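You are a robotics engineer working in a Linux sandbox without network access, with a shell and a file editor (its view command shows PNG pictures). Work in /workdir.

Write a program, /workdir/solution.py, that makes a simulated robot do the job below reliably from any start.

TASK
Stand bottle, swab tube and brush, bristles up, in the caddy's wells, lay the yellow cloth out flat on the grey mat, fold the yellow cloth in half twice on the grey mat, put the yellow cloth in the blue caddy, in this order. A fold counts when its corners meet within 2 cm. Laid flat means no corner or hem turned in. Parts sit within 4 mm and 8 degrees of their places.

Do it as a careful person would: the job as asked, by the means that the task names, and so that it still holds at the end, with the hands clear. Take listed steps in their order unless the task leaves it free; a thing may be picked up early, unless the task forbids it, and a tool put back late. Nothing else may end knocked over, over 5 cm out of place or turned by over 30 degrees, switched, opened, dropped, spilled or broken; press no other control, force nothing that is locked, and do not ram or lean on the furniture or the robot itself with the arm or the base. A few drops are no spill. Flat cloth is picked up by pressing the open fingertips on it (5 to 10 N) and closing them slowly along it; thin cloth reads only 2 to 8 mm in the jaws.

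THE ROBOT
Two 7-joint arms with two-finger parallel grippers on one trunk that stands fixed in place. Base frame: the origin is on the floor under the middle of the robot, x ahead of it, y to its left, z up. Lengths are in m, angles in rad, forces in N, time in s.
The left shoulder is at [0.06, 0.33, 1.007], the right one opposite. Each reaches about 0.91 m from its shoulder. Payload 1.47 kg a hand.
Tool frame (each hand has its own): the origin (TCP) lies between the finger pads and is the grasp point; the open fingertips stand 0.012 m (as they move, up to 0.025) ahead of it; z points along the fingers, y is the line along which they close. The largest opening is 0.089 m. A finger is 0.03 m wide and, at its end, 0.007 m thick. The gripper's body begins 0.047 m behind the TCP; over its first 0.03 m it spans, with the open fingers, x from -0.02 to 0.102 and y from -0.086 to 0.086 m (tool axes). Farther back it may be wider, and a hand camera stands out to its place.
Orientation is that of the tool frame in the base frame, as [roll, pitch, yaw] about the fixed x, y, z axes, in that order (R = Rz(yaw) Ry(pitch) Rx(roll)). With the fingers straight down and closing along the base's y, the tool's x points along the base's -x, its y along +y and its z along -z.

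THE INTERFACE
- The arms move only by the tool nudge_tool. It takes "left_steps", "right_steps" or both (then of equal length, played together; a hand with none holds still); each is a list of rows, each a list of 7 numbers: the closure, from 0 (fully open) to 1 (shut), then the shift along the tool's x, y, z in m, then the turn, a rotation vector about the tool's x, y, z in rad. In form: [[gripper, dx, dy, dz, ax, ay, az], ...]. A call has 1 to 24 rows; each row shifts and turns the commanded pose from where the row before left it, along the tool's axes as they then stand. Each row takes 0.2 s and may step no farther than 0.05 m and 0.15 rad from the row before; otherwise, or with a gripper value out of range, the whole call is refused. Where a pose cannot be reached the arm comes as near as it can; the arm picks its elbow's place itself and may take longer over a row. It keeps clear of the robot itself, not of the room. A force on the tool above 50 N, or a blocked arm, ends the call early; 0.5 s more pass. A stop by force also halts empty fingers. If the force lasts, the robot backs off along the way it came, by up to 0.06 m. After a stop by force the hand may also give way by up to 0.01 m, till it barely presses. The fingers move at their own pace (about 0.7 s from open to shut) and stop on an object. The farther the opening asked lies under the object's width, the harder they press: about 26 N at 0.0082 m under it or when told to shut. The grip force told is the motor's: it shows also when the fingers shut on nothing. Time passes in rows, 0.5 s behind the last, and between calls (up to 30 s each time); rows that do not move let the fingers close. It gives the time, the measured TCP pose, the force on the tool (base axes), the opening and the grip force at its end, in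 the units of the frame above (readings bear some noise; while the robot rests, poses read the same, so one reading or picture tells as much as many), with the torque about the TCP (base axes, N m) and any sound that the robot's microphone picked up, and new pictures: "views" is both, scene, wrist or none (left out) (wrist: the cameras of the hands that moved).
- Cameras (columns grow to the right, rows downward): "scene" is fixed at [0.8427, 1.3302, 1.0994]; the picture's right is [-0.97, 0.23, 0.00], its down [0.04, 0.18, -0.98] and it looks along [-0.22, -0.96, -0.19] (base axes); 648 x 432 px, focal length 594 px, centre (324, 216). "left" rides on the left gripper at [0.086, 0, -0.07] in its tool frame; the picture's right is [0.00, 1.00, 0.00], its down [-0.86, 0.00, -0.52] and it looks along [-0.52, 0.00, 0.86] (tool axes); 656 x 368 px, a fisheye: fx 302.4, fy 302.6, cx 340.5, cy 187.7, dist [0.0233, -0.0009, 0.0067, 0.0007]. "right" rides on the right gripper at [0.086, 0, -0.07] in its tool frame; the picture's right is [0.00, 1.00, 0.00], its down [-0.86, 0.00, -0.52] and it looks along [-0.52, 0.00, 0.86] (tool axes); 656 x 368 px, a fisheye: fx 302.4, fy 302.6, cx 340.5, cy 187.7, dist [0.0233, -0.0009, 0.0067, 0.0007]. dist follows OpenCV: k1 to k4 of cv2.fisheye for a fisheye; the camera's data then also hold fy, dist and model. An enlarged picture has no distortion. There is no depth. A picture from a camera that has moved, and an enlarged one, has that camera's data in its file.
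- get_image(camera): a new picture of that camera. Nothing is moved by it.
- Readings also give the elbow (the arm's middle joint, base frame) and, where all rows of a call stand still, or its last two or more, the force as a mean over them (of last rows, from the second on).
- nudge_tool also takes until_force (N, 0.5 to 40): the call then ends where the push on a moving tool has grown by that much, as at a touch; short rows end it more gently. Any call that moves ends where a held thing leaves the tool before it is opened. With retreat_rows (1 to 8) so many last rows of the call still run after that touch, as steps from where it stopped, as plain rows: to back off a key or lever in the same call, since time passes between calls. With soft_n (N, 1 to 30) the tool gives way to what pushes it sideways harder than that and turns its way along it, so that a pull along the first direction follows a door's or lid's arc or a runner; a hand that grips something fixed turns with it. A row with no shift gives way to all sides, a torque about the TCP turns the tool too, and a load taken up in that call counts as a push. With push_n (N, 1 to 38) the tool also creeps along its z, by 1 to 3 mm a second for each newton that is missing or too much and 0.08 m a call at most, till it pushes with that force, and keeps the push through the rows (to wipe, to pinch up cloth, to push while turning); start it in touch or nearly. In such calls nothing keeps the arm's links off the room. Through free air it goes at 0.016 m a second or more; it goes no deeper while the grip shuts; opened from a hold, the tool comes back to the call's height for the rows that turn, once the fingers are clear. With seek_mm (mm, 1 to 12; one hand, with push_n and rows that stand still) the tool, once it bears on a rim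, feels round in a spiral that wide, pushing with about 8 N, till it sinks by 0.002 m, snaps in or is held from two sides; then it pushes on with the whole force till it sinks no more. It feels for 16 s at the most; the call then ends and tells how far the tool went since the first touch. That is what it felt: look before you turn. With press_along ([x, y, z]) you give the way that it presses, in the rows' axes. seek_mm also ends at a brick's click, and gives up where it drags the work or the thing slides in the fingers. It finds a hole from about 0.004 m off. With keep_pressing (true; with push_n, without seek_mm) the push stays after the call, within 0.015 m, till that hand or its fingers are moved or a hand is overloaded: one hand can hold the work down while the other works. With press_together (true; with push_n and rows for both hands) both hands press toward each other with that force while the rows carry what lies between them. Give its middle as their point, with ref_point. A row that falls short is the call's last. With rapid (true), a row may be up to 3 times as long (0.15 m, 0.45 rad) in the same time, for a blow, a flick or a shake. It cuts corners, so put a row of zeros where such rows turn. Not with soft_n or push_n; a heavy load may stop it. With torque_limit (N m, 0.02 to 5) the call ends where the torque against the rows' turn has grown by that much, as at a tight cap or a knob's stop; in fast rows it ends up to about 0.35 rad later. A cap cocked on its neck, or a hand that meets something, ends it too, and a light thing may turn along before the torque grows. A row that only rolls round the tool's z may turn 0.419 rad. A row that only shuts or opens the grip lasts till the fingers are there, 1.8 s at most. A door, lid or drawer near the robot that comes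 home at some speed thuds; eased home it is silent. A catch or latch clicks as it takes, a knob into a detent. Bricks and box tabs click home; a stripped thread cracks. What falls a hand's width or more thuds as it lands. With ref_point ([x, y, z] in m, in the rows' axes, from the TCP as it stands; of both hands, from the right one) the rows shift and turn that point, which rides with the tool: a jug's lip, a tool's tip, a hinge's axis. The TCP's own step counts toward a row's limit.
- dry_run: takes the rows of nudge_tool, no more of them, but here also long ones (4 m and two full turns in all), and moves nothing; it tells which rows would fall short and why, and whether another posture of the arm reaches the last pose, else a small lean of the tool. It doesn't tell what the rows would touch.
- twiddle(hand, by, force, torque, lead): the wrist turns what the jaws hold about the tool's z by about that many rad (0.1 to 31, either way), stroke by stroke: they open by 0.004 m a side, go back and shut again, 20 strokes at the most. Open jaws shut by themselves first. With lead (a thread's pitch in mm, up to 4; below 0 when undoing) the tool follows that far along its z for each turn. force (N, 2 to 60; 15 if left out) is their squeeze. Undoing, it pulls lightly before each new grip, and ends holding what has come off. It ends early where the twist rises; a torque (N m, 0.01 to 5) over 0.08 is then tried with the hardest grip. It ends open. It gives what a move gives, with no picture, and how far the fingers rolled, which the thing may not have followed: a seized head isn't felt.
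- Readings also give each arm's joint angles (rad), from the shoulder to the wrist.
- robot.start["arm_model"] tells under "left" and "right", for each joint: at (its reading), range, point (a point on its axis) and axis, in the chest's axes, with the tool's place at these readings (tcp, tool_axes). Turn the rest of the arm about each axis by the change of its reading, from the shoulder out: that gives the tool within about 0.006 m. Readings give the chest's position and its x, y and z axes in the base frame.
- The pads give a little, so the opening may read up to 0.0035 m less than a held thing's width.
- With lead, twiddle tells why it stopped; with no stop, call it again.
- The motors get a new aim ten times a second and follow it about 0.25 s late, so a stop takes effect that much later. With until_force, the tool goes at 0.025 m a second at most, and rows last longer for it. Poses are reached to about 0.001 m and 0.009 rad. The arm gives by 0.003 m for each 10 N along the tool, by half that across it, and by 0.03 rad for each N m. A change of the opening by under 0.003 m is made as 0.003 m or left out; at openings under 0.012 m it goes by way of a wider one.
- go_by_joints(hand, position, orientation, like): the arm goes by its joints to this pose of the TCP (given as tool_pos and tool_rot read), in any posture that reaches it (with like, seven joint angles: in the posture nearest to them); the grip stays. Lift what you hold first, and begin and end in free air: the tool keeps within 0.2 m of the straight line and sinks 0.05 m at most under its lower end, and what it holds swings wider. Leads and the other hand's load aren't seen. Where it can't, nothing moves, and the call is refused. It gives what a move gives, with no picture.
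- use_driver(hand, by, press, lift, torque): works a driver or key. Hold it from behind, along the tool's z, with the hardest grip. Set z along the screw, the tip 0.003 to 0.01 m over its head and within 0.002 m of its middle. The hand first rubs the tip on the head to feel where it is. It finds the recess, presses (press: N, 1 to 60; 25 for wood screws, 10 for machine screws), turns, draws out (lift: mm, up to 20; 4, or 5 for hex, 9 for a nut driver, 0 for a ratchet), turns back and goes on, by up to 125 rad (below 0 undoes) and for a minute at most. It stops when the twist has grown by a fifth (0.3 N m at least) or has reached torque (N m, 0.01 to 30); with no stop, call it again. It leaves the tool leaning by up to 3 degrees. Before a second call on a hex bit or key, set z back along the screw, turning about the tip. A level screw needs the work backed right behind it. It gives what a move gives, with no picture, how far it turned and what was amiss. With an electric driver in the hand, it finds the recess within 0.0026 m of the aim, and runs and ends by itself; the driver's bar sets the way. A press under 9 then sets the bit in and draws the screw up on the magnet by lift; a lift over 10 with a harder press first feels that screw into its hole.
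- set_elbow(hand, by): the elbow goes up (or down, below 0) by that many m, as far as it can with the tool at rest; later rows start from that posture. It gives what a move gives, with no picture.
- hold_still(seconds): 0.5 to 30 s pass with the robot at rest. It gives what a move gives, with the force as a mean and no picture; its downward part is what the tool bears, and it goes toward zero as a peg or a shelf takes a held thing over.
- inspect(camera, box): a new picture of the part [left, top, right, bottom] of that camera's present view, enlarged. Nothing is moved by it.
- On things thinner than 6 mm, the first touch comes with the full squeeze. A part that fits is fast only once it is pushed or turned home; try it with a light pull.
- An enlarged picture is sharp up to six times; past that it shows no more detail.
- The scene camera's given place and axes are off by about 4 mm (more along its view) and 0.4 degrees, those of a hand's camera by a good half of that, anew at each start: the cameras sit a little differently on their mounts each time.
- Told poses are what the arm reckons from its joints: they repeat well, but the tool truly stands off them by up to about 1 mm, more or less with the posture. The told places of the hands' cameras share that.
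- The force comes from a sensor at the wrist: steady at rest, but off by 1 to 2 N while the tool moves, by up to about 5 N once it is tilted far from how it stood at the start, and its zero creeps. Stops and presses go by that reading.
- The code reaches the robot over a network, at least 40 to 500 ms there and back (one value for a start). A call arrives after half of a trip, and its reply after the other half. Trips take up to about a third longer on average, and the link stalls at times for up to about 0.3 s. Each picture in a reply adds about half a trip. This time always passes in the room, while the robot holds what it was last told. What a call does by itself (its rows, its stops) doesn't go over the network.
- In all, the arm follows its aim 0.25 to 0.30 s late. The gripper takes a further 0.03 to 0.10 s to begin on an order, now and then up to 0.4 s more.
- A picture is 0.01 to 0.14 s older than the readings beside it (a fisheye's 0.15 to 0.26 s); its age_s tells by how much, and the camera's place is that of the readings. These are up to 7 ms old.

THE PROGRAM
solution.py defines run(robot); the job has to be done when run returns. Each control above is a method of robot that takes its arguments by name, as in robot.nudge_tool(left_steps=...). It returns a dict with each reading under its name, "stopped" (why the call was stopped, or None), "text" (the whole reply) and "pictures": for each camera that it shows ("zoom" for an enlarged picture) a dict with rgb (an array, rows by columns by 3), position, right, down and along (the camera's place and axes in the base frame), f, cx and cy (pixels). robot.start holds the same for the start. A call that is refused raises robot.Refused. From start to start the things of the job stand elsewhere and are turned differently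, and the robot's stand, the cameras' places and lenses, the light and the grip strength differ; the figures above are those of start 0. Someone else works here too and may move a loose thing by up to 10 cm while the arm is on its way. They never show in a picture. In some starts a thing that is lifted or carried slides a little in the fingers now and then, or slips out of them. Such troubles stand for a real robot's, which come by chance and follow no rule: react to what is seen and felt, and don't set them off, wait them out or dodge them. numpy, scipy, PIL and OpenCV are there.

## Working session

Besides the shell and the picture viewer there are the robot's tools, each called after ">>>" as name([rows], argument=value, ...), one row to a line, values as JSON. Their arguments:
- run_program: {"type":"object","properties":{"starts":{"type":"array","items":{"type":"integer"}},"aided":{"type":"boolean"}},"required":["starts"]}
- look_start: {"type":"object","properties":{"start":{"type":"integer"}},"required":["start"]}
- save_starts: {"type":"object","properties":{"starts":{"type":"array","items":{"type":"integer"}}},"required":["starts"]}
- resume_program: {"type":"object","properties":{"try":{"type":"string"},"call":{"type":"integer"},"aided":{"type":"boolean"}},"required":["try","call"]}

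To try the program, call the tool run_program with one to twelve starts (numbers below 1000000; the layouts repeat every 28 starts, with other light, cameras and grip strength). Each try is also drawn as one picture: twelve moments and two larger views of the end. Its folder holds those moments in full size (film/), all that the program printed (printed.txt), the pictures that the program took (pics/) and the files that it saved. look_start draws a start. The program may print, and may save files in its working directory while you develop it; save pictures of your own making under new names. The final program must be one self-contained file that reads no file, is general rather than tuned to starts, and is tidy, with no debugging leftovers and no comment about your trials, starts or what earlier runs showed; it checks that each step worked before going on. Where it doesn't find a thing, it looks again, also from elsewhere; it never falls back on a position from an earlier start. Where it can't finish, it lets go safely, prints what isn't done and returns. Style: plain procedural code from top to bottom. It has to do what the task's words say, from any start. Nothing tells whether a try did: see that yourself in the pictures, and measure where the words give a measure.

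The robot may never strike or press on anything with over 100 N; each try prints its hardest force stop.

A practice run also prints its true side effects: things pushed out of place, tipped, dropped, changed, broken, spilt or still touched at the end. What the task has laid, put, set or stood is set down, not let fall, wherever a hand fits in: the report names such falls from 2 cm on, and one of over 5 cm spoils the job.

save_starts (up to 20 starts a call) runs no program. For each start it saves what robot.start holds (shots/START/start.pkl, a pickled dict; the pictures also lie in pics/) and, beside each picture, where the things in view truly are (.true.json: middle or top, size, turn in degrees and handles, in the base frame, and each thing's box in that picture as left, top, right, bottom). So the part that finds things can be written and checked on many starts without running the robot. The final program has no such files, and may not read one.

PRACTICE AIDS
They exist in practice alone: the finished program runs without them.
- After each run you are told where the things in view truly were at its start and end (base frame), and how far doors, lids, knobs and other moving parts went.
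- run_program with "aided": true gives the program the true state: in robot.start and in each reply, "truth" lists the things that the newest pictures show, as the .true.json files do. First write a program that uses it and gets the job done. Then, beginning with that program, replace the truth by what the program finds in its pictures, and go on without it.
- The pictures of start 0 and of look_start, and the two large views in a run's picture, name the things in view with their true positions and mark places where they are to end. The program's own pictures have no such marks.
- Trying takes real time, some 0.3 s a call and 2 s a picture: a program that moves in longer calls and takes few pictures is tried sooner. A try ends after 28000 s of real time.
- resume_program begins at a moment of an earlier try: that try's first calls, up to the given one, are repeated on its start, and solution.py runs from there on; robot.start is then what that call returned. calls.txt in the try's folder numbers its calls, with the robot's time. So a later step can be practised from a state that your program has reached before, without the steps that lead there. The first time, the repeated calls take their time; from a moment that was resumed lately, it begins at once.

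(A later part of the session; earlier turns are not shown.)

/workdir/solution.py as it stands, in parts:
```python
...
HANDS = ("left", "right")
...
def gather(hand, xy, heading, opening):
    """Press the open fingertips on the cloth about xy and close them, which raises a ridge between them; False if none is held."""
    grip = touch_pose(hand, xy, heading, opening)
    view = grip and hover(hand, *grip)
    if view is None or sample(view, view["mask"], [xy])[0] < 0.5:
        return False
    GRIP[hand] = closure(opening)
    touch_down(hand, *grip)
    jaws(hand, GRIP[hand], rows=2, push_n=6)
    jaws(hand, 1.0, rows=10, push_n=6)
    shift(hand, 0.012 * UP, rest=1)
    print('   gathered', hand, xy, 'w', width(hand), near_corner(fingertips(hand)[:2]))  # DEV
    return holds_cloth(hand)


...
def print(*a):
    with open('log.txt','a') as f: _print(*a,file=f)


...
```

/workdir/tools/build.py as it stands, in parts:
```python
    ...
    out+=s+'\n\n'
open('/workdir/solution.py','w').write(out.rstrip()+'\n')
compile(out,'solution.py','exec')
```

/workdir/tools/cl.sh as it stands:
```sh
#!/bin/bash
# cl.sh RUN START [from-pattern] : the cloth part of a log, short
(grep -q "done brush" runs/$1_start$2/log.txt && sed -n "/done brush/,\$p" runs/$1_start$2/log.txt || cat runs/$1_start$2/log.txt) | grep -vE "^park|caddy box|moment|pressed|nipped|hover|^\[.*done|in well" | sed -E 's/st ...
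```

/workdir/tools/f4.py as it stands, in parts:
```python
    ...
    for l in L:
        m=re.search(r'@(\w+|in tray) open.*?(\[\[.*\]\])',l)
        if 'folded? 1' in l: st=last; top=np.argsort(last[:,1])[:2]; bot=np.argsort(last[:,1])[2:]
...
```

```bash
cd /workdir && sed -n 370,630p src/cloth_move.py; sed -n 120,160p src/cloth_see.py
```

```text
    mat = WORLD["mat"]
    turn = np.clip(square[2] - mat[2], -0.05, 0.05)
    room = (MAT - SIDE * (np.cos(turn) + abs(np.sin(turn)))) / 2 - 0.012
    middle = np.clip((square[:2] - mat[:2]) @ toward(mat[2] + vec(0, np.pi / 2)), -room, room)
    goals = corners_of(vec(on_mat(*middle), mat[2] + turn))
    moves = [goal["at"] - tip["at"] for tip, goal in zip(corners, goals)]
    print('  strokes', [np.round(m * 1000) for m in moves])  # DEV

    def stroke(hand, k):
        """A tip that lies off the mat is pressed farther in, since the fingers would catch on the mat's edge."""
        inward = goals[k]["inward"]
        start = corners[k]["at"] + max(inset, 1.5 * (0.012 - margin_on_mat(corners[k]["at"]))) * inward
        return start, start + moves[k], bearing(inward) + SIGN[hand] * np.pi / 2

    hems = sorted(({"right": 0, "left": 3}, {"right": 1, "left": 2}), key=lambda hem: sum(moves[k] @ goals[k]["inward"] - norm(moves[k]) / 2 for k in hem.values()))
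    return any(max(norm(moves[k]) for k in hem.values()) < 0.08 and slide({h: stroke(h, k) for h, k in hem.items()}) for hem in hems)


def unhook(square, xy):
    """Slide the hem whose corner at xy is turned under over the edge of the bench or of the mat and back, which turns the corner out."""
    way, left = toward(square[2]) * np.sign((xy - square[:2]) @ toward(square[2])), toward(square[2] + np.pi / 2)
    brink = on_mat(0, 0)[0] - WORLD["edge"] if way[0] < 0 else MAT / 2
    by = (brink - SIDE / 2 + 0.075 - (square[:2] - on_mat(0, 0)) @ way) * way

    def pair(along, start, end):
        spots = {h: square[:2] + along * way + SIGN[h] * (SIDE / 2 - 0.03) * left for h in HANDS}
        return {h: (xy + start * by, xy + end * by, 0.0) for h, xy in spots.items()}

    print('  unhook', xy)  # DEV
    return (any(slide(pair(SIDE / 2 - behind, 0, 1)) for behind in ((0.105,) if way[0] < 0 else (0.07, 0.09, 0.11, 0.13)))
            and slide(pair(0.03 - SIDE / 2, 1, 0)))


def pat(hand, xy, way, height):
    """Sweep a curled edge outward along way, at a height over the mat, and press it flat at xy."""
    grip = next(filter(None, (touch_pose(hand, xy, bearing(way) + side * np.pi / 2, 0.003) for side in np.sign(cross(way, xy - SHOULDER[hand][:2])) * vec(1, -1))), None)
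    if grip is not None:
        p, R = grip
        make_room(hand, p)
        GRIP[hand] = closure(0.003)
        travel(hand, p + vec(-0.078 * way, 0.045), R, over=0.07 if norm(pose(hand)[0] - p) < 0.2 else 0.17)
        move({hand: [(p + vec(-0.075 * way, height), R), (p + vec(-0.012 * way, height), R), (p + (height + 0.002) * UP, R)]}, step=0.008)
        go(hand, p - 0.004 * UP, R, step=0.004, until_force=4)
        jaws(hand, GRIP[hand], rows=3, push_n=6)
        lift([hand])
    return grip is not None


def tidy(view, square, corners, count):
    """Give a cloth that lies nearly flat one more touch, after so many others; False if none can be given."""
    gaps = [((view["line"] - corner["at"]) @ corner["inward"]).min() for corner in corners_of(square)]
    gap, corner = max(((gap * (tip is None or tip["doubt"] > 2.6 or gap > 0.03), corner) for gap, tip, corner in zip(gaps, corners, corners_of(square))), key=lambda pair: pair[0])
    print('   gaps', np.round(gaps, 3))  # DEV
    if gap > 0.008 and count == 5:
        print('  sweep', corner["at"])  # DEV
        hand = "left" if corner["at"][1] > square[1] or corner["at"][0] > square[0] else "right"
        return pat(hand, corner["at"] + 0.008 * corner["inward"], -corner["inward"], 0.004)
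    if gap > 0.008 and count % 2 == 1 and unhook(square, corner["at"]):
        return True
    return smooth(square, corners, min(0.003 + 0.003 * count, 0.014)) or count == 0 and unhook(square, corner["at"])


# ---------------------------------------------------------------- folding the cloth and putting it away

PATIENCE = 1400  # after so many seconds with the cloth, it is not laid out anew
FAR_HOLD = 0.055  # how far from the loose hems the far hand holds the end for the second fold


def fold_lengthwise(square):
    """Pinch up the cloth's middle line with both hands, let the halves hang together and lay them down; False if it was lost."""
    opening, turn, ahead = 0.04, square[2], toward(WORLD["mat"][2])
    hems = {h: square[:2] + SIGN[h] * SIDE / 2 * toward(turn + np.pi / 2) for h in ("right", "left")}
    grips = {h: touch_pose(h, hems[h] + 0.02 * unit(square[:2] - hems[h]), turn - SIGN[h] * np.pi / 2, opening) for h in hems}
    for hand, grip in grips.items():
        view = grip and hover(hand, *grip)
        if view is None or np.linalg.norm(view["line"] - hems[hand], axis=1).min() > 0.012:
            return False
    for hand, (p, R) in grips.items():
        GRIP[hand] = closure(opening)
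        touch_down(hand, p, R)
    jaws(HANDS, closure(opening), rows=2, push_n=7)
    jaws(HANDS, 1.0, rows=9, push_n=7)
    show('ridge')  # DEV
    middle = (fingertips("left") + fingertips("right"))[:2] / 2
    half, drop = norm(fingertips("left") - fingertips("right")) / 2 - 0.001, (SIDE - opening) / 2

    def both(xy, height, turn=WORLD["mat"][2], roll=0.0):
        rolled = rotv(roll * np.cross(vec(ahead, 0), UP))
        return {h: hold_pose(h, xy + SIGN[h] * half * toward(turn + np.pi / 2), height, turn - SIGN[h] * np.pi / 2, 0, rolled) for h in HANDS}

    end = on_mat(-0.15 + opening / 2, 0)
    way = ((drop + 0.01, drop + 0.025, 0), (drop + 0.01, drop, 0), (0.09, 0.085, 0.1), (0.04, 0.04, 0.2), (0, 0.012, 0.3))
    if not (draw([both(middle, 0.012, turn)]) and draw([both(middle, 0.08, turn), both(middle, drop + 0.025)])
            and draw([both(end + back * ahead, height, roll=roll) for back, height, roll in way])):
        return False
    release(HANDS, 0.012)
    WORLD["cloth"] = end + 0.06 * ahead
    return True


def lower_and_release():
    """Give up a fold: bring both hands straight down to the mat and open them."""
    move({h: [(pose(h)[0] - max(fingertips(h)[2] - WORLD["table"] - 0.03, 0) * UP, pose(h)[1])] for h in HANDS}, step=0.02)
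    release(HANDS)


def fold_across(view, depth):
    """Fold the right end of the once folded cloth on to its left end, a hand at each corner; False if it was not carried over."""
    middle, ahead, left, size = folded_box(view)
    end = {"at": middle - (size[1] / 2 - 0.002) * left, "inward": left, "thick": 0.0021}
    line = view["line"] - middle
    hems = fit_line(line[(np.abs(line @ left) < size[1] / 2 - 0.025) & (line @ ahead > 0)])[1]
    way = unit(hems / (hems @ left) + 0.005 * ahead)
    # The near hand leans far forward, which keeps its body away from the other hand's.
    tilts, rolls = {"left": 0.0, "right": 1.0}, {"left": 0.8, "right": 0.4}
    places = {"left": size[0] / 2 - FAR_HOLD, "right": 0.018 - size[0] / 2}
    grips = {h: pinch_pose(h, dict(end, at=end["at"] + places[h] * ahead, tilt=tilts[h]), -1, depth) for h in HANDS}
    view = None not in grips.values() and hover("left", *grips["left"])
    if not view or np.linalg.norm(view["line"] - end["at"] - places["left"] * ahead, axis=1).min() > 0.008:
        return False
    p, R = grips["right"]
    GRIP["right"] = 0.0
    travel("right", p + vec(-0.09 * ahead, 0.04), R, over=0.12)
    go("right", p + 0.04 * UP, R, rest=1)
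    done = norm(pose("right")[0] - p) < 0.045
    if done:
        nip(grips, end, depth + OFF)
        starts, run = {h: fingertips(h)[:2] for h in HANDS}, SIDE - 2 * depth - 0.02

        def both(t):
            """The hands turn over with the cloth, so that the pinched hem falls open outward."""
            along, height = run / 2 * (1 - np.cos(t) * (1 - 0.08 * np.sin(t))), 0.013 + 0.009 * t / np.pi + 0.088 * np.sin(t)
            turn = np.clip(t / 1.5 - 0.7, 0, 1) * vec(-ahead, 0)
            return {h: hold_pose(h, starts[h] + along * way, height, bearing(ahead), tilts[h], rotv(rolls[h] * turn)) for h in HANDS}

        done = draw([{h: (pose(h)[0] + 0.012 * UP, pose(h)[1]) for h in HANDS}], rest=2)
        cl('raised'); show('raised'); print('   joints', NOW['right_joint angles'])  # DEV
        done = done and width("left") > 0.0025 and draw([both(t) for t in np.linspace(0.25, np.pi, 12)], 0.02, rest=1)
        cl('down'); show('down')  # DEV
    if done:
        jaws(HANDS, closure(0.036), rows=4)
        cl('opened')  # DEV
        move({h: [(within_reach(h, pose(h)[0] + vec(0.045 * left, 0.03), pose(h)[1]), pose(h)[1])] for h in HANDS}, step=0.012)
        lift(HANDS)
        cl('folded')  # DEV
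        WORLD.update(cloth=middle + SIDE / 4 * left, diagonal=unit(ahead + left))
    elif GRIP["right"] == 1:
        lower_and_release()
    shift("right", vec(-0.08 * ahead - 0.05 * left, 0.0))
    park("right")
    return done


def lies_in_tray(view):
    middle, ahead = tray()
    return np.abs((view["line"] - middle) @ toward(bearing(ahead) + vec(0, np.pi / 2))).max() < 0.104


def stow(view):
    """Take the folded cloth by the corner where its folds meet and draw it over the caddy's wall into the tray; False if it is out of reach."""
    middle, ahead, left, size = folded_box(view)
    out = max((a * size[0] / 2 * ahead + b * size[1] / 2 * left for a in (-1, 1) for b in (-1, 1)), key=lambda v: -v @ WORLD["diagonal"])
    corner, inward, opening = middle + out, -unit(out), 0.06
    park("left")
    find_wells_again()
    grip = touch_pose("right", corner + 0.014 * inward, bearing(inward), opening)
    if grip is None:
        return False
    view = hover("right", *grip)
    if view is None or abs(((view["line"] - corner) @ inward).min()) > 0.02 or abs(cross(view["middle"] - corner, inward)) > 0.025:
        print('   moved?', view and (((view["line"] - corner) @ inward).min(), cross(view["middle"] - corner, inward)))  # DEV
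        return True
    GRIP["right"] = closure(opening)
    touch_down("right", *grip)
    jaws("right", GRIP["right"], rows=2, push_n=4)
    jaws("right", 1.0, rows=12, push_n=4)
    show('corner', 'right')  # DEV
    goal, ahead = tray()
    left = ahead[::-1] * [-1, 1]
    way = ((-0.035, 0.28, 0.03, 1.1), (-0.008, 0.2, 0.05, 1.25), (0.006, 0.14, 0.065, 1.25), (0.01, 0.07, 0.085, 1.2), (0, 0.01, 0.08, 0.9),
           (-0.04, -0.04, 0.045, 0.7), (-0.072, -0.072, 0.016, 0.7))
    way = [spot for spot in way[:-1] if spot[1] < (corner - goal) @ left] + [way[-1]]
    draw([{"right": hold_pose("right", goal + x * ahead + y * left, height, bearing(ahead) + turn)} for x, y, height, turn in way], 0.02, rest=1)
    cl('in tray')  # DEV
    WORLD.update(diagonal=toward(heading_of("right")), cloth=fingertips("right")[:2] + 0.09 * toward(heading_of("right")))
    if fingertips("right")[2] < WORLD["table"] + 0.045:
        jaws("right", closure(0.03), rows=4)
        lift(["right"])
    return True


def iron(start, way):
    """Hold the cloth down at start with one finger of the left hand while the other one sweeps along way and then presses."""
    gaps = np.append(np.linspace(0.016, 0.072, 12), [0.072] * 4)
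    rises = np.append([0.0045] * 12, [0.002, 0, -0.002, -0.002])  # of the sweeping finger over the holding one
    rolls = [step_roll({"inward": -way, "thick": -rise}, gap) for gap, rise in zip(gaps, rises)]
    sides = np.sign(cross(way, start - SHOULDER["left"][:2])) * vec(1, -1)
    grip = next(filter(None, (touch_pose("left", start + gaps[0] / 2 * way, bearing(way) + side * np.pi / 2, gaps[0], rolls[0]) for side in sides)), None)
    if grip is None:
        return
    p, level = grip[0], rolls[0].T @ grip[1]
    fingers = [roll @ (tip_ahead(gap) * level[:, 2] - vec(gap / 2 * way, 0)) for gap, roll in zip(gaps, rolls)]
    make_room("left", p)
    GRIP["left"] = closure(gaps[0])
    travel("left", p + 0.05 * UP, grip[1], over=0.07 if norm(pose("left")[0] - p) < 0.2 else 0.17)
    touch_down("left", *grip)
    jaws("left", GRIP["left"], rows=2, push_n=6)
    GRIP["left"] = closure(gaps[-1])
    play({"left": rows_through(gaps, [(-finger, roll @ level) for finger, roll in zip(fingers, rolls)])}, push_n=6)
    show('ironed', 'left'); cl('ironed')  # DEV
    lift(["left"])


def flatten_end(view, whole):
    """Iron the left end of the folded cloth: across its whole width or only toward its loose corners."""
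    middle, ahead, left, size = folded_box(view)
    rough, end = rucks(view, 0.06) - middle, size[1] / 2
    for along in (size[0] / 2 - 0.04, 0.025 - size[0] / 2) if whole else ():
        inmost = (rough[np.abs(rough @ ahead - along) < 0.045] @ left).min(initial=end)
        iron(middle + along * ahead + np.clip(inmost - 0.02, 0.015 - end, end - 0.084) * left, left)
    way = unit(ahead + left)
    iron(middle + size[0] / 2 * ahead + end * left - 0.088 * way, way)


def put_cloth_away():
    """Look at the cloth and take the next step that its state calls for, till it lies folded in the tray."""
    WORLD.update(cloth=WORLD["heap"][:, :2].mean(0) if len(WORLD["heap"]) else on_mat(0, 0), heap=np.zeros((0, 4)))
    until, half = NOW["time"] + PATIENCE, vec(SIDE / 2, SIDE)
    folds, lays, undone, touches = 0, 0, 0, 0  # touches counts what has been tried since the last lay or fold
    while True:
        view = find_cloth()
        snap('o'); print(f'LOOK folds {folds} area {view["area"] / SIDE ** 2:.3f} t={NOW["time"]:.0f}')  # DEV
        square = fit_square(view)
        corners = [tip_near(view["tips"], corner, 0.07) for corner in corners_of(square)]
        quarter, smooth_top = half / vec(1, 2), folds and not len(rucks(view, 0.06))
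        touches += 1
        if folds == 2 and lies_in_tray(view) and lies_folded(view, quarter, 0.018, 0.86):
            return
        if folds == 2 and (touches == 1 or touches <= 3 and not smooth_top) and lies_folded(view, quarter, 0.025, 0.86):
            flatten_end(view, True)
        elif (folds == 2 and touches <= 8 and lies_folded(view, quarter, vec(0.008, 0.004) + 0.003 * undone, 0.94 - 0.02 * undone)
              and not len(rucks(view, 0.09)) and stow(view)):
            pass
        elif (folds == 1 and touches <= 3 and lies_folded(view, vec(SIDE / 2, SIDE), vec(0.009, 0.013), 0.95 - 0.01 * touches)
              and (smooth_top or touches > 1) and margin_on_mat(view["line"]) > 0):
            half = folded_box(view)[3] if touches == 1 else half
            flatten_end(view, False)
            if fold_across(view, 0.041 + 0.003 * touches):
                folds, touches = 2, 0
        elif touches <= 12 and lies_flat(view, corners, min(0.93 + 0.07 * touches + 0.15 * max(lays - 2, 0), 1.65)):
            if fold_lengthwise(square):
                folds, lays, touches = 1, 0, 0
        elif not (view["area"] > 0.89 * SIDE ** 2 and touches <= 9 and tidy(view, square, corners, touches - 1)):
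            if NOW["time"] > until or lays >= 16:
                raise Trouble("the yellow cloth did not come to lie folded in the caddy")
            if folds or not spread_by_two(view):
                spread_by_one(view, folds, lays)
            folds, lays, undone, touches = 0, lays + 1, undone + (folds == 2), 0
        put_down()
    return MAT / 2 - np.abs((points - on_mat(0, 0)) @ axes).max()


def lies_flat(view, corners, ease):
    """Whether the cloth is on the mat with four flat corners and four straight hems of full length; ease widens the limits."""
    if None in corners:
        return False
    at = np.array([t["at"] for t in corners])
    sides = np.linalg.norm(at - np.roll(at, 1, 0), axis=1)
    dent = np.min([gap_to_segment(view["line"], at[k - 1], at[k]) for k in range(4)], 0).max()
    skew = abs(norm(at[0] - at[2]) - norm(at[1] - at[3]))
    print('   flat?', sides, f'dent {dent:.4f} skew {skew:.4f} margin {margin_on_mat(at):.4f}', [round(float(t["doubt"]), 1) for t in corners])  # DEV
    return (np.abs(sides - SIDE).max() < 0.01 * ease and dent < 0.007 * ease and skew < 0.016 * ease and margin_on_mat(view["line"]) > 0.004
            and max(t["doubt"] for t in corners) < 4.5 * ease and view["area"] > 0.94 * SIDE ** 2)


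def folded_box(view):
    """The folded cloth as its middle, the directions ahead and to the left along its sides, and its size along these."""
    middle, way, length, breadth = box_of(view["line"])
    if abs(way[1]) < abs(way[0]):
        way, length, breadth = way[::-1] * [-1, 1], breadth, length
    left = way * np.sign(way[1])
    return middle, vec(left[1], -left[0]), left, vec(breadth, length)


def rucks(view, least):
    """The places well inside the outline where the shade changes so sharply, as it does at rucks and turned-in hems."""
    inside = ndimage.distance_transform_edt(view["mask"]) * view["res"]
    weight = (inside > 0.003).astype(np.float32)
    shade = np.log(view["rgb"][..., 0] + 0.03) * weight
    fine, coarse = (cv2.GaussianBlur(shade, (0, 0), blur / view["res"]) / np.maximum(cv2.GaussianBlur(weight, (0, 0), blur / view["res"]), 0.001)
                    for blur in (0.0015, 0.006))
    print(f'   ruffle {np.abs(fine - coarse)[inside > 0.022].max(initial=0):.3f}')  # DEV
    return places(view, (np.abs(fine - coarse) > least) & (inside > 0.022))


def lies_folded(view, size, over, fill):
    """Whether the outline is a rectangle of this size: no more than over too large, and filling its box so well."""
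    found = folded_box(view)[3]
    print('   folded?', found - size, round(view["area"] / found.prod(), 3))  # DEV
    return np.all((found > size - 0.03) & (found < size + over)) and view["area"] > fill * found.prod()
```

```bash
cd /workdir && for s in 161 141 145 155 159 147; do echo "=== $s"; bash tools/cl.sh 090 $s 200 | grep -E "@(raised|down|opened|folded|in tray|end|[0-9]*o )|folded\?|ruffle|raised l" | tail -n 22 | grep -A14 -m1 "raised" ; done
```

```text
=== 161
 @raised [[711,228,4],[700,-42,16],[698,-37,5],[709,225,3]] {03: 4, 12: 12}
[648.8] raised l p=[ .660 -.025 .773] w=.004| r p=[ .572 -.026 .776] w=.004
 @down [[711,228,4],[702,155,33],[704,153,29],[709,225,3]] {03: 4, 12: 5}
 @opened [[711,228,4],[708,179,36],[709,176,36],[709,225,3]] {01: 59, 02: 61, 03: 4, 12: 3, 13: 57, 23: 59}
 @folded [[711,228,6],[707,200,23],[709,198,24],[709,225,3]] {01: 33, 02: 35, 03: 5, 12: 3, 13: 32, 23: 34}
 @12o [[711,228,6],[707,200,23],[709,198,24],[709,225,3]] {01: 33, 02: 35, 03: 5, 12: 3, 13: 32, 23: 34}
 ruffle 0.190
 folded? [.002 .005] 0.967
 ruffle 0.190
 @13o [[712,228,6],[712,207,16],[715,204,15],[709,225,3]] {01: 23, 02: 26, 03: 5, 12: 4, 13: 22, 23: 25}
 ruffle 0.143
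 folded? [.003 .004] 0.974
 ruffle 0.143
 @14o [[712,227,6],[712,206,17],[717,203,15],[710,225,3]] {01: 24, 02: 26, 03: 4, 12: 6, 13: 24, 23: 26}
 ruffle 0.098
=== 141
 @raised [[715,272,12],[704,2,21],[698,12,3],[715,270,7]] {03: 5, 12: 21}
[472.3] raised l p=[.663 .023 .775] w=.011| r p=[.578 .022 .776] w=.006
 @down [[715,271,13],[703,211,48],[696,204,35],[715,269,8]] {03: 5, 12: 16}
 @opened [[715,271,13],[707,248,43],[706,233,39],[715,269,7]] {01: 39, 02: 47, 03: 6, 12: 16, 13: 42, 23: 49}
 @folded [[716,271,13],[709,272,14],[705,259,23],[715,269,5]] {01: 7, 02: 19, 03: 8, 12: 16, 13: 11, 23: 23}
 @09o [[716,271,13],[709,272,14],[705,259,23],[715,269,5]] {01: 7, 02: 19, 03: 8, 12: 16, 13: 11, 23: 23}
 ruffle 0.063
 folded? [ .000 -.002] 0.983
 ruffle 0.063
 @10o [[717,271,10],[711,272,10],[711,265,14],[716,269,3]] {01: 6, 02: 9, 03: 7, 12: 8, 13: 9, 23: 13}
 ruffle 0.026
 folded? [ .001 -.002] 0.987
 ruffle 0.026
 @in tray [[707,-129,11],[701,-130,12],[701,-133,16],[708,-142,7]] {01: 6, 02: 9, 03: 14, 12: 5, 13: 15, 23: 15}
 @11o [[708,-129,10],[702,-130,12],[701,-133,14],[708,-143,6]] {01: 6, 02: 9, 03: 15, 12: 4, 13: 16, 23: 15}
=== 145
 @raised [[708,220,18],[689,-48,13],[690,-39,13],[709,223,11]] {03: 8, 12: 9}
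[660.8] raised l p=[ .657 -.024 .773] w=.003| r p=[ 0.572 -0.023 0.776] w=.006
 @down [[709,220,16],[698,154,46],[690,144,34],[710,223,9]] {03: 8, 12: 18}
 @opened [[708,220,18],[707,195,43],[688,133,12],[710,223,10]] {01: 35, 03: 9, 13: 43}
 @folded [[710,221,12],[708,223,16],[693,159,28],[710,223,5]] {01: 5, 02: 66, 03: 7, 12: 67, 13: 11}
 @12o [[710,221,12],[708,223,16],[693,159,28],[710,223,5]] {01: 5, 02: 66, 03: 7, 12: 67, 13: 11}
 ruffle 0.109
 folded? [ 0.002 -0.001] 0.982
 ruffle 0.109
 @13o [[711,222,8],[709,226,9],[709,219,17],[710,223,5]] {01: 5, 02: 10, 03: 3, 12: 11, 13: 5, 23: 13}
 ruffle 0.020
 folded? [.001 .000] 0.983
 ruffle 0.020
 @in tray [[692,-163,13],[691,-162,15],[689,-168,22],[693,-162,11]] {01: 2, 02: 11, 03: 2, 12: 9, 13: 4, 23: 13}
 @14o [[692,-163,12],[691,-161,14],[690,-167,21],[694,-161,10]] {01: 3, 02: 10, 03: 3, 12: 9, 13: 5, 23: 13}
=== 155
 @raised [[714,230,14],[695,-40,27],[689,-34,11],[713,226,11]] {03: 5, 12: 18}
[485.5] raised l p=[ .661 -.020 .773] w=.004| r p=[ .577 -.021 .776] w=.003
 @down [[714,229,15],[698,167,50],[696,161,35],[713,225,12]] {03: 5, 12: 16}
 @opened [[714,229,15],[708,196,41],[702,185,37],[713,226,12]] {01: 42, 02: 51, 03: 4, 12: 13, 13: 42, 23: 49}
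 @folded [[715,229,13],[709,219,11],[704,208,21],[714,226,10]] {01: 12, 02: 25, 03: 4, 12: 16, 13: 9, 23: 23}
 @09o [[715,229,13],[709,219,11],[704,208,21],[714,226,10]] {01: 12, 02: 25, 03: 4, 12: 16, 13: 9, 23: 23}
 ruffle 0.247
 folded? [.004 .000] 0.97
 ruffle 0.247
 @10o [[715,230,10],[712,219,9],[714,214,13],[714,226,7]] {01: 11, 02: 16, 03: 5, 12: 7, 13: 8, 23: 13}
 ruffle 0.051
 folded? [.004 .001] 0.959
 ruffle 0.051
 @in tray [[699,-167,17],[701,-181,13],[702,-185,14],[700,-166,16]] {01: 15, 02: 18, 03: 2, 12: 4, 13: 15, 23: 19}
 @11o [[699,-167,17],[701,-180,13],[702,-184,14],[700,-166,15]] {01: 14, 02: 18, 03: 2, 12: 4, 13: 14, 23: 18}
=== 159
 @raised [[718,226,11],[696,-33,15],[703,-34,3],[715,223,8]] {03: 5, 12: 14}
[540.2] raised l p=[ 0.666 -.022 .773] w=.003| r p=[ .581 -.021 .775] w=.004
 @down [[718,225,11],[701,164,36],[704,150,29],[715,222,8]] {01: 68, 03: 5, 12: 16, 13: 66}
 @opened [[718,225,11],[704,193,43],[708,158,28],[715,222,8]] {01: 47, 03: 5, 12: 38, 13: 47, 23: 67}
 @folded [[718,225,10],[707,223,9],[708,214,17],[716,223,7]] {01: 11, 02: 16, 03: 4, 12: 12, 13: 9, 23: 16}
 @08o [[718,225,10],[707,223,9],[708,214,17],[716,223,7]] {01: 11, 02: 16, 03: 4, 12: 12, 13: 9, 23: 16}
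 ruffle 0.098
 folded? [ .003 -0.001 ] 0.977
 ruffle 0.098
 @09o [[719,225,8],[713,224,9],[716,222,11],[717,223,6]] {01: 6, 02: 5, 03: 3, 12: 4, 13: 5, 23: 5}
 ruffle 0.027
 folded? [ .003 -.001] 0.98
 ruffle 0.027
 @in tray [[696,-161,12],[690,-166,12],[690,-165,17],[696,-164,10]] {01: 8, 02: 9, 03: 4, 12: 5, 13: 7, 23: 9}
 @10o [[696,-161,12],[690,-166,12],[690,-165,17],[696,-164,9]] {01: 8, 02: 9, 03: 4, 12: 5, 13: 7, 23: 10}
=== 147
 @raised [[715,225,6],[699,-49,21],[695,-30,21],[716,223,5]] {03: 2, 12: 19}
[522.5] raised l p=[ .662 -0.027 .773] w=.003| r p=[ .575 -.028 .778] w=.005
 @down [[715,225,6],[700,157,51],[697,168,36],[716,223,5]] {02: 67, 03: 2, 12: 19, 23: 66}
 @opened [[715,225,6],[710,194,44],[695,183,37],[716,223,5]] {01: 49, 02: 56, 03: 2, 12: 20, 13: 49, 23: 55}
 @folded [[715,225,7],[712,219,14],[700,203,8],[716,223,3]] {01: 10, 02: 27, 03: 5, 12: 21, 13: 12, 23: 26}
 @08o [[715,225,7],[712,219,14],[700,203,8],[716,223,3]] {01: 10, 02: 27, 03: 5, 12: 21, 13: 12, 23: 26}
 ruffle 0.179
 folded? [ .002 -.000] 0.974
 ruffle 0.179
 @09o [[715,225,5],[714,220,7],[713,213,9],[716,223,3]] {01: 5, 02: 13, 03: 3, 12: 7, 13: 5, 23: 12}
 ruffle 0.044
 folded? [ .001 -0.001 ] 0.982
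 ruffle 0.044
 @in tray [[692,-159,11],[690,-166,12],[692,-173,13],[692,-159,9]] {01: 7, 02: 14, 03: 2, 12: 7, 13: 8, 23: 15}
 @10o [[692,-160,11],[690,-167,12],[691,-174,13],[692,-159,9]] {01: 7, 02: 14, 03: 2, 12: 7, 13: 9, 23: 16}
```

```bash
cd /workdir && ls runs/090_start141/ | head -50; cat tools/snaps.py | head -40
```

```text
calls.txt
film
film.png
log.txt
pics
printed.txt
snap_01o.pkl
snap_02p.pkl
snap_03k.pkl
snap_04p.pkl
snap_05p.pkl
snap_06o.pkl
snap_07o.pkl
snap_08o.pkl
snap_09o.pkl
snap_10o.pkl
snap_11o.pkl
snap_12k.pkl
snap_13k.pkl
snap_14k.pkl
snap_15k.pkl
snap_16o.pkl
snap_17p.pkl
snap_18k.pkl
snap_19k.pkl
snap_20k.pkl
snap_21k.pkl
snap_22o.pkl
snap_23p.pkl
snap_24k.pkl
snap_25k.pkl
snap_26k.pkl
snap_27k.pkl
snap_28p.pkl
solution.py
import sys,pickle; sys.path.insert(0,'/workdir/tools')
from off import *
use(globals(),'base','bench')
def draw(f,centre=None,half=0.22,res=0.0014):
    cam,t,hands=pickle.load(open(f,'rb'))[:3]
    v=top_view(cam,0.745,centre if centre is not None else t['centre'],half,res)
    im=u8(v)
    for k,c in enumerate(t['own_corners']):
        cv2.circle(im,px(v,c),2,(255,0,0),-1); cv2.putText(im,f"{k}"+(f":{(c[2]-0.741)*1000:.0f}" if c[2]>0.7465 else ''),px(v,c),0,0.4,(0,0,255),1)
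    cv2.putText(im,f.split('/')[-2][4:]+' '+f.split('snap_')[-1][:-4]+f" {t['lies_open']}",(2,12),0,0.4,(255,0,255),1)
    return im
if __name__=='__main__':
    cols=int(sys.argv[1]); half=float(sys.argv[2]); res=float(sys.argv[3])
    sheet([draw(f,None,half,res) for f in sys.argv[4:]],cols)
```

```bash
cd /workdir && python3 tools/snaps.py 3 0.14 0.0009 runs/090_start141/snap_11o.pkl runs/090_start145/snap_14o.pkl runs/090_start155/snap_11o.pkl runs/090_start159/snap_10o.pkl runs/090_start147/snap_10o.pkl runs/090_start161/snap_14o.pkl
```

```text
(no output)
```

View /workdir/out/t.jpg

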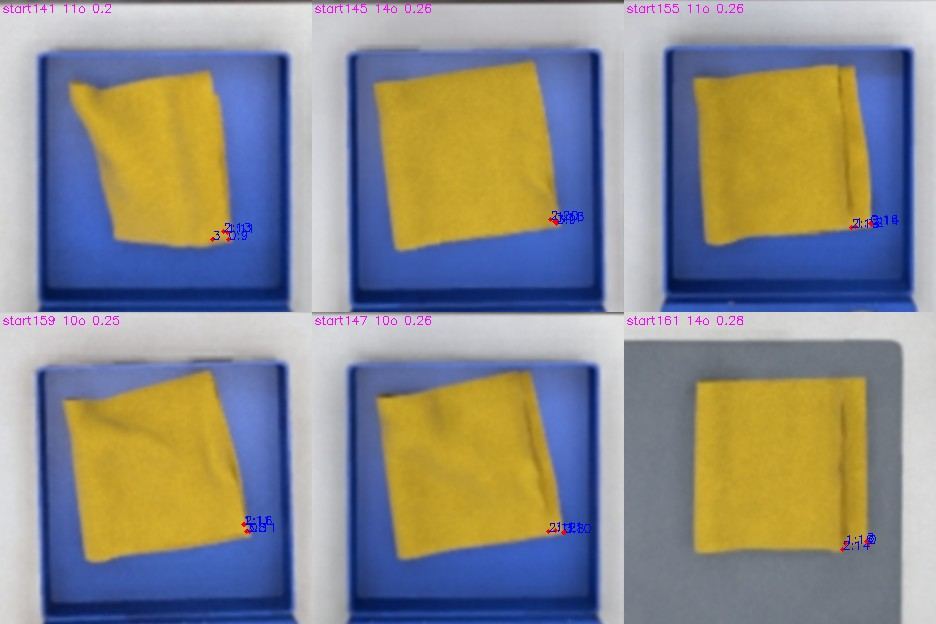

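```bash
cd /workdir && cat > tools/runfit.py <<'E'
import re,glob,sys,numpy as np
for d in sorted(glob.glob('runs/08[4-9]_*')+glob.glob('runs/09*')):
    try: L=open(d+'/log.txt').read().replace('np.float64','').split('\n')
    except: continue
    src=open(d+'/solution.py').read()
    m=re.search(r'for h in HANDS\}, (.*)\n\n        def both\(t\)',src)
    fh=re.search(r'FAR_HOLD = ([0-9.]+)',src)
    size=None
    for i,l in enumerate(L):
        if 'folded?' in l:
            v=re.findall(r'-?\d*\.\d*(?:e-?\d+)?',l); size=v
        if '@raised' in l:
            num=lambda l:np.array(eval(re.search(r'\[\[.*\]\]',l).group(0)))
            c=num(l); hy=float(re.findall(r'p=\[\s*\S+\s+(\S+)',L[i+1])[0])*1000
            fin=None;k=0
            for l2 in L[i+1:]:
                if 'raised' in l2 and '@' in l2 or 'in tray' in l2 or 'gathered' in l2: break
                if re.search(r'@\d+o',l2):
                    k+=1
                    if k<=2: fin=num(l2)
            if fin is None or k<2: continue
            top=np.argsort(c[:,1])[:2]; bot=np.argsort(c[:,1])[2:]
            print(d[5:],fh and fh.group(1),m and m.group(1),'size',size and size[:2],'m',round(298-(c[bot,1].mean()-hy)),'top-bot',fin[top,1]-fin[bot,1].mean())
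E
python3 tools/runfit.py
```

```text
086_start41 0.055 SIDE - 2 * depth - 0.017 size ['0.001', '0.002'] m 49 top-bot [23. 70.]
086_start43 0.055 SIDE - 2 * depth - 0.017 size ['0.0038', '0.0087'] m 51 top-bot [76.5 60.5]
086_start47 0.055 SIDE - 2 * depth - 0.017 size ['0.0008', '0.001'] m 48 top-bot [12.5 13.5]
086_start62 0.055 SIDE - 2 * depth - 0.017 size ['0.0004', '0.0014'] m 49 top-bot [5.5 3.5]
086_start73 0.055 SIDE - 2 * depth - 0.017 size ['0.0015', '0.0061'] m 50 top-bot [31.5 72.5]
086_start76 0.055 SIDE - 2 * depth - 0.017 size ['0.002', '0.005'] m 48 top-bot [29.5 27.5]
086_start79 0.055 SIDE - 2 * depth - 0.017 size ['0.003', '0.003'] m 54 top-bot [18. 17.]
086_start80 0.055 SIDE - 2 * depth - 0.017 size ['0.002', '0.0039'] m 48 top-bot [20.5  7.5]
089_start112 0.055 SIDE - 2 * depth - 0.026 size ['0.0019', '0.002'] m 47 top-bot [ 2.5 -6.5]
089_start115 0.055 SIDE - 2 * depth - 0.026 size ['0.0032', '0.0071'] m 51 top-bot [ 2. -6.]
089_start122 0.055 SIDE - 2 * depth - 0.026 size ['0.002', '0.001'] m 52 top-bot [  3.5 -23.5]
089_start124 0.055 SIDE - 2 * depth - 0.026 size ['0.0046', '0.006'] m 53 top-bot [9.5 7.5]
089_start134 0.055 SIDE - 2 * depth - 0.026 size ['0.0005', '0.004'] m 49 top-bot [-13.5 -40.5]
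089_start139 0.055 SIDE - 2 * depth - 0.026 size ['0.0001', '0.0059'] m 49 top-bot [ 1.5 -8.5]
090_start140 0.055 SIDE - 2 * depth - 0.02 size ['0.0029', '0.003'] m 53 top-bot [  3.5 -10.5]
090_start141 0.055 SIDE - 2 * depth - 0.02 size ['0.0012', '0.005'] m 51 top-bot [ 2. -5.]
090_start144 0.055 SIDE - 2 * depth - 0.02 size ['0.004', '0.0023'] m 47 top-bot [-7. -3.]
090_start145 0.055 SIDE - 2 * depth - 0.02 size ['0.003', '0.004'] m 52 top-bot [ 3.5 -3.5]
090_start147 0.055 SIDE - 2 * depth - 0.02 size ['0.0013', '0.002'] m 47 top-bot [ -4. -11.]
090_start152 0.055 SIDE - 2 * depth - 0.02 size ['0.0025', '0.0049'] m 49 top-bot [ -0.5 -10.5]
090_start155 0.055 SIDE - 2 * depth - 0.02 size ['0.0001', '0.001'] m 50 top-bot [ -9. -14.]
090_start159 0.055 SIDE - 2 * depth - 0.02 size ['0.0009', '0.003'] m 51 top-bot [-2.  0.]
090_start161 0.055 SIDE - 2 * depth - 0.02 size ['0.0031', '0.0031'] m 46 top-bot [-19.5 -22.5]
090_start165 0.055 SIDE - 2 * depth - 0.02 size ['0.001', '0.004'] m 51 top-bot [ -6.5 -22.5]
090_start167 0.055 SIDE - 2 * depth - 0.02 size ['0.0018', '0.007'] m 59 top-bot [10.5  2.5]
```

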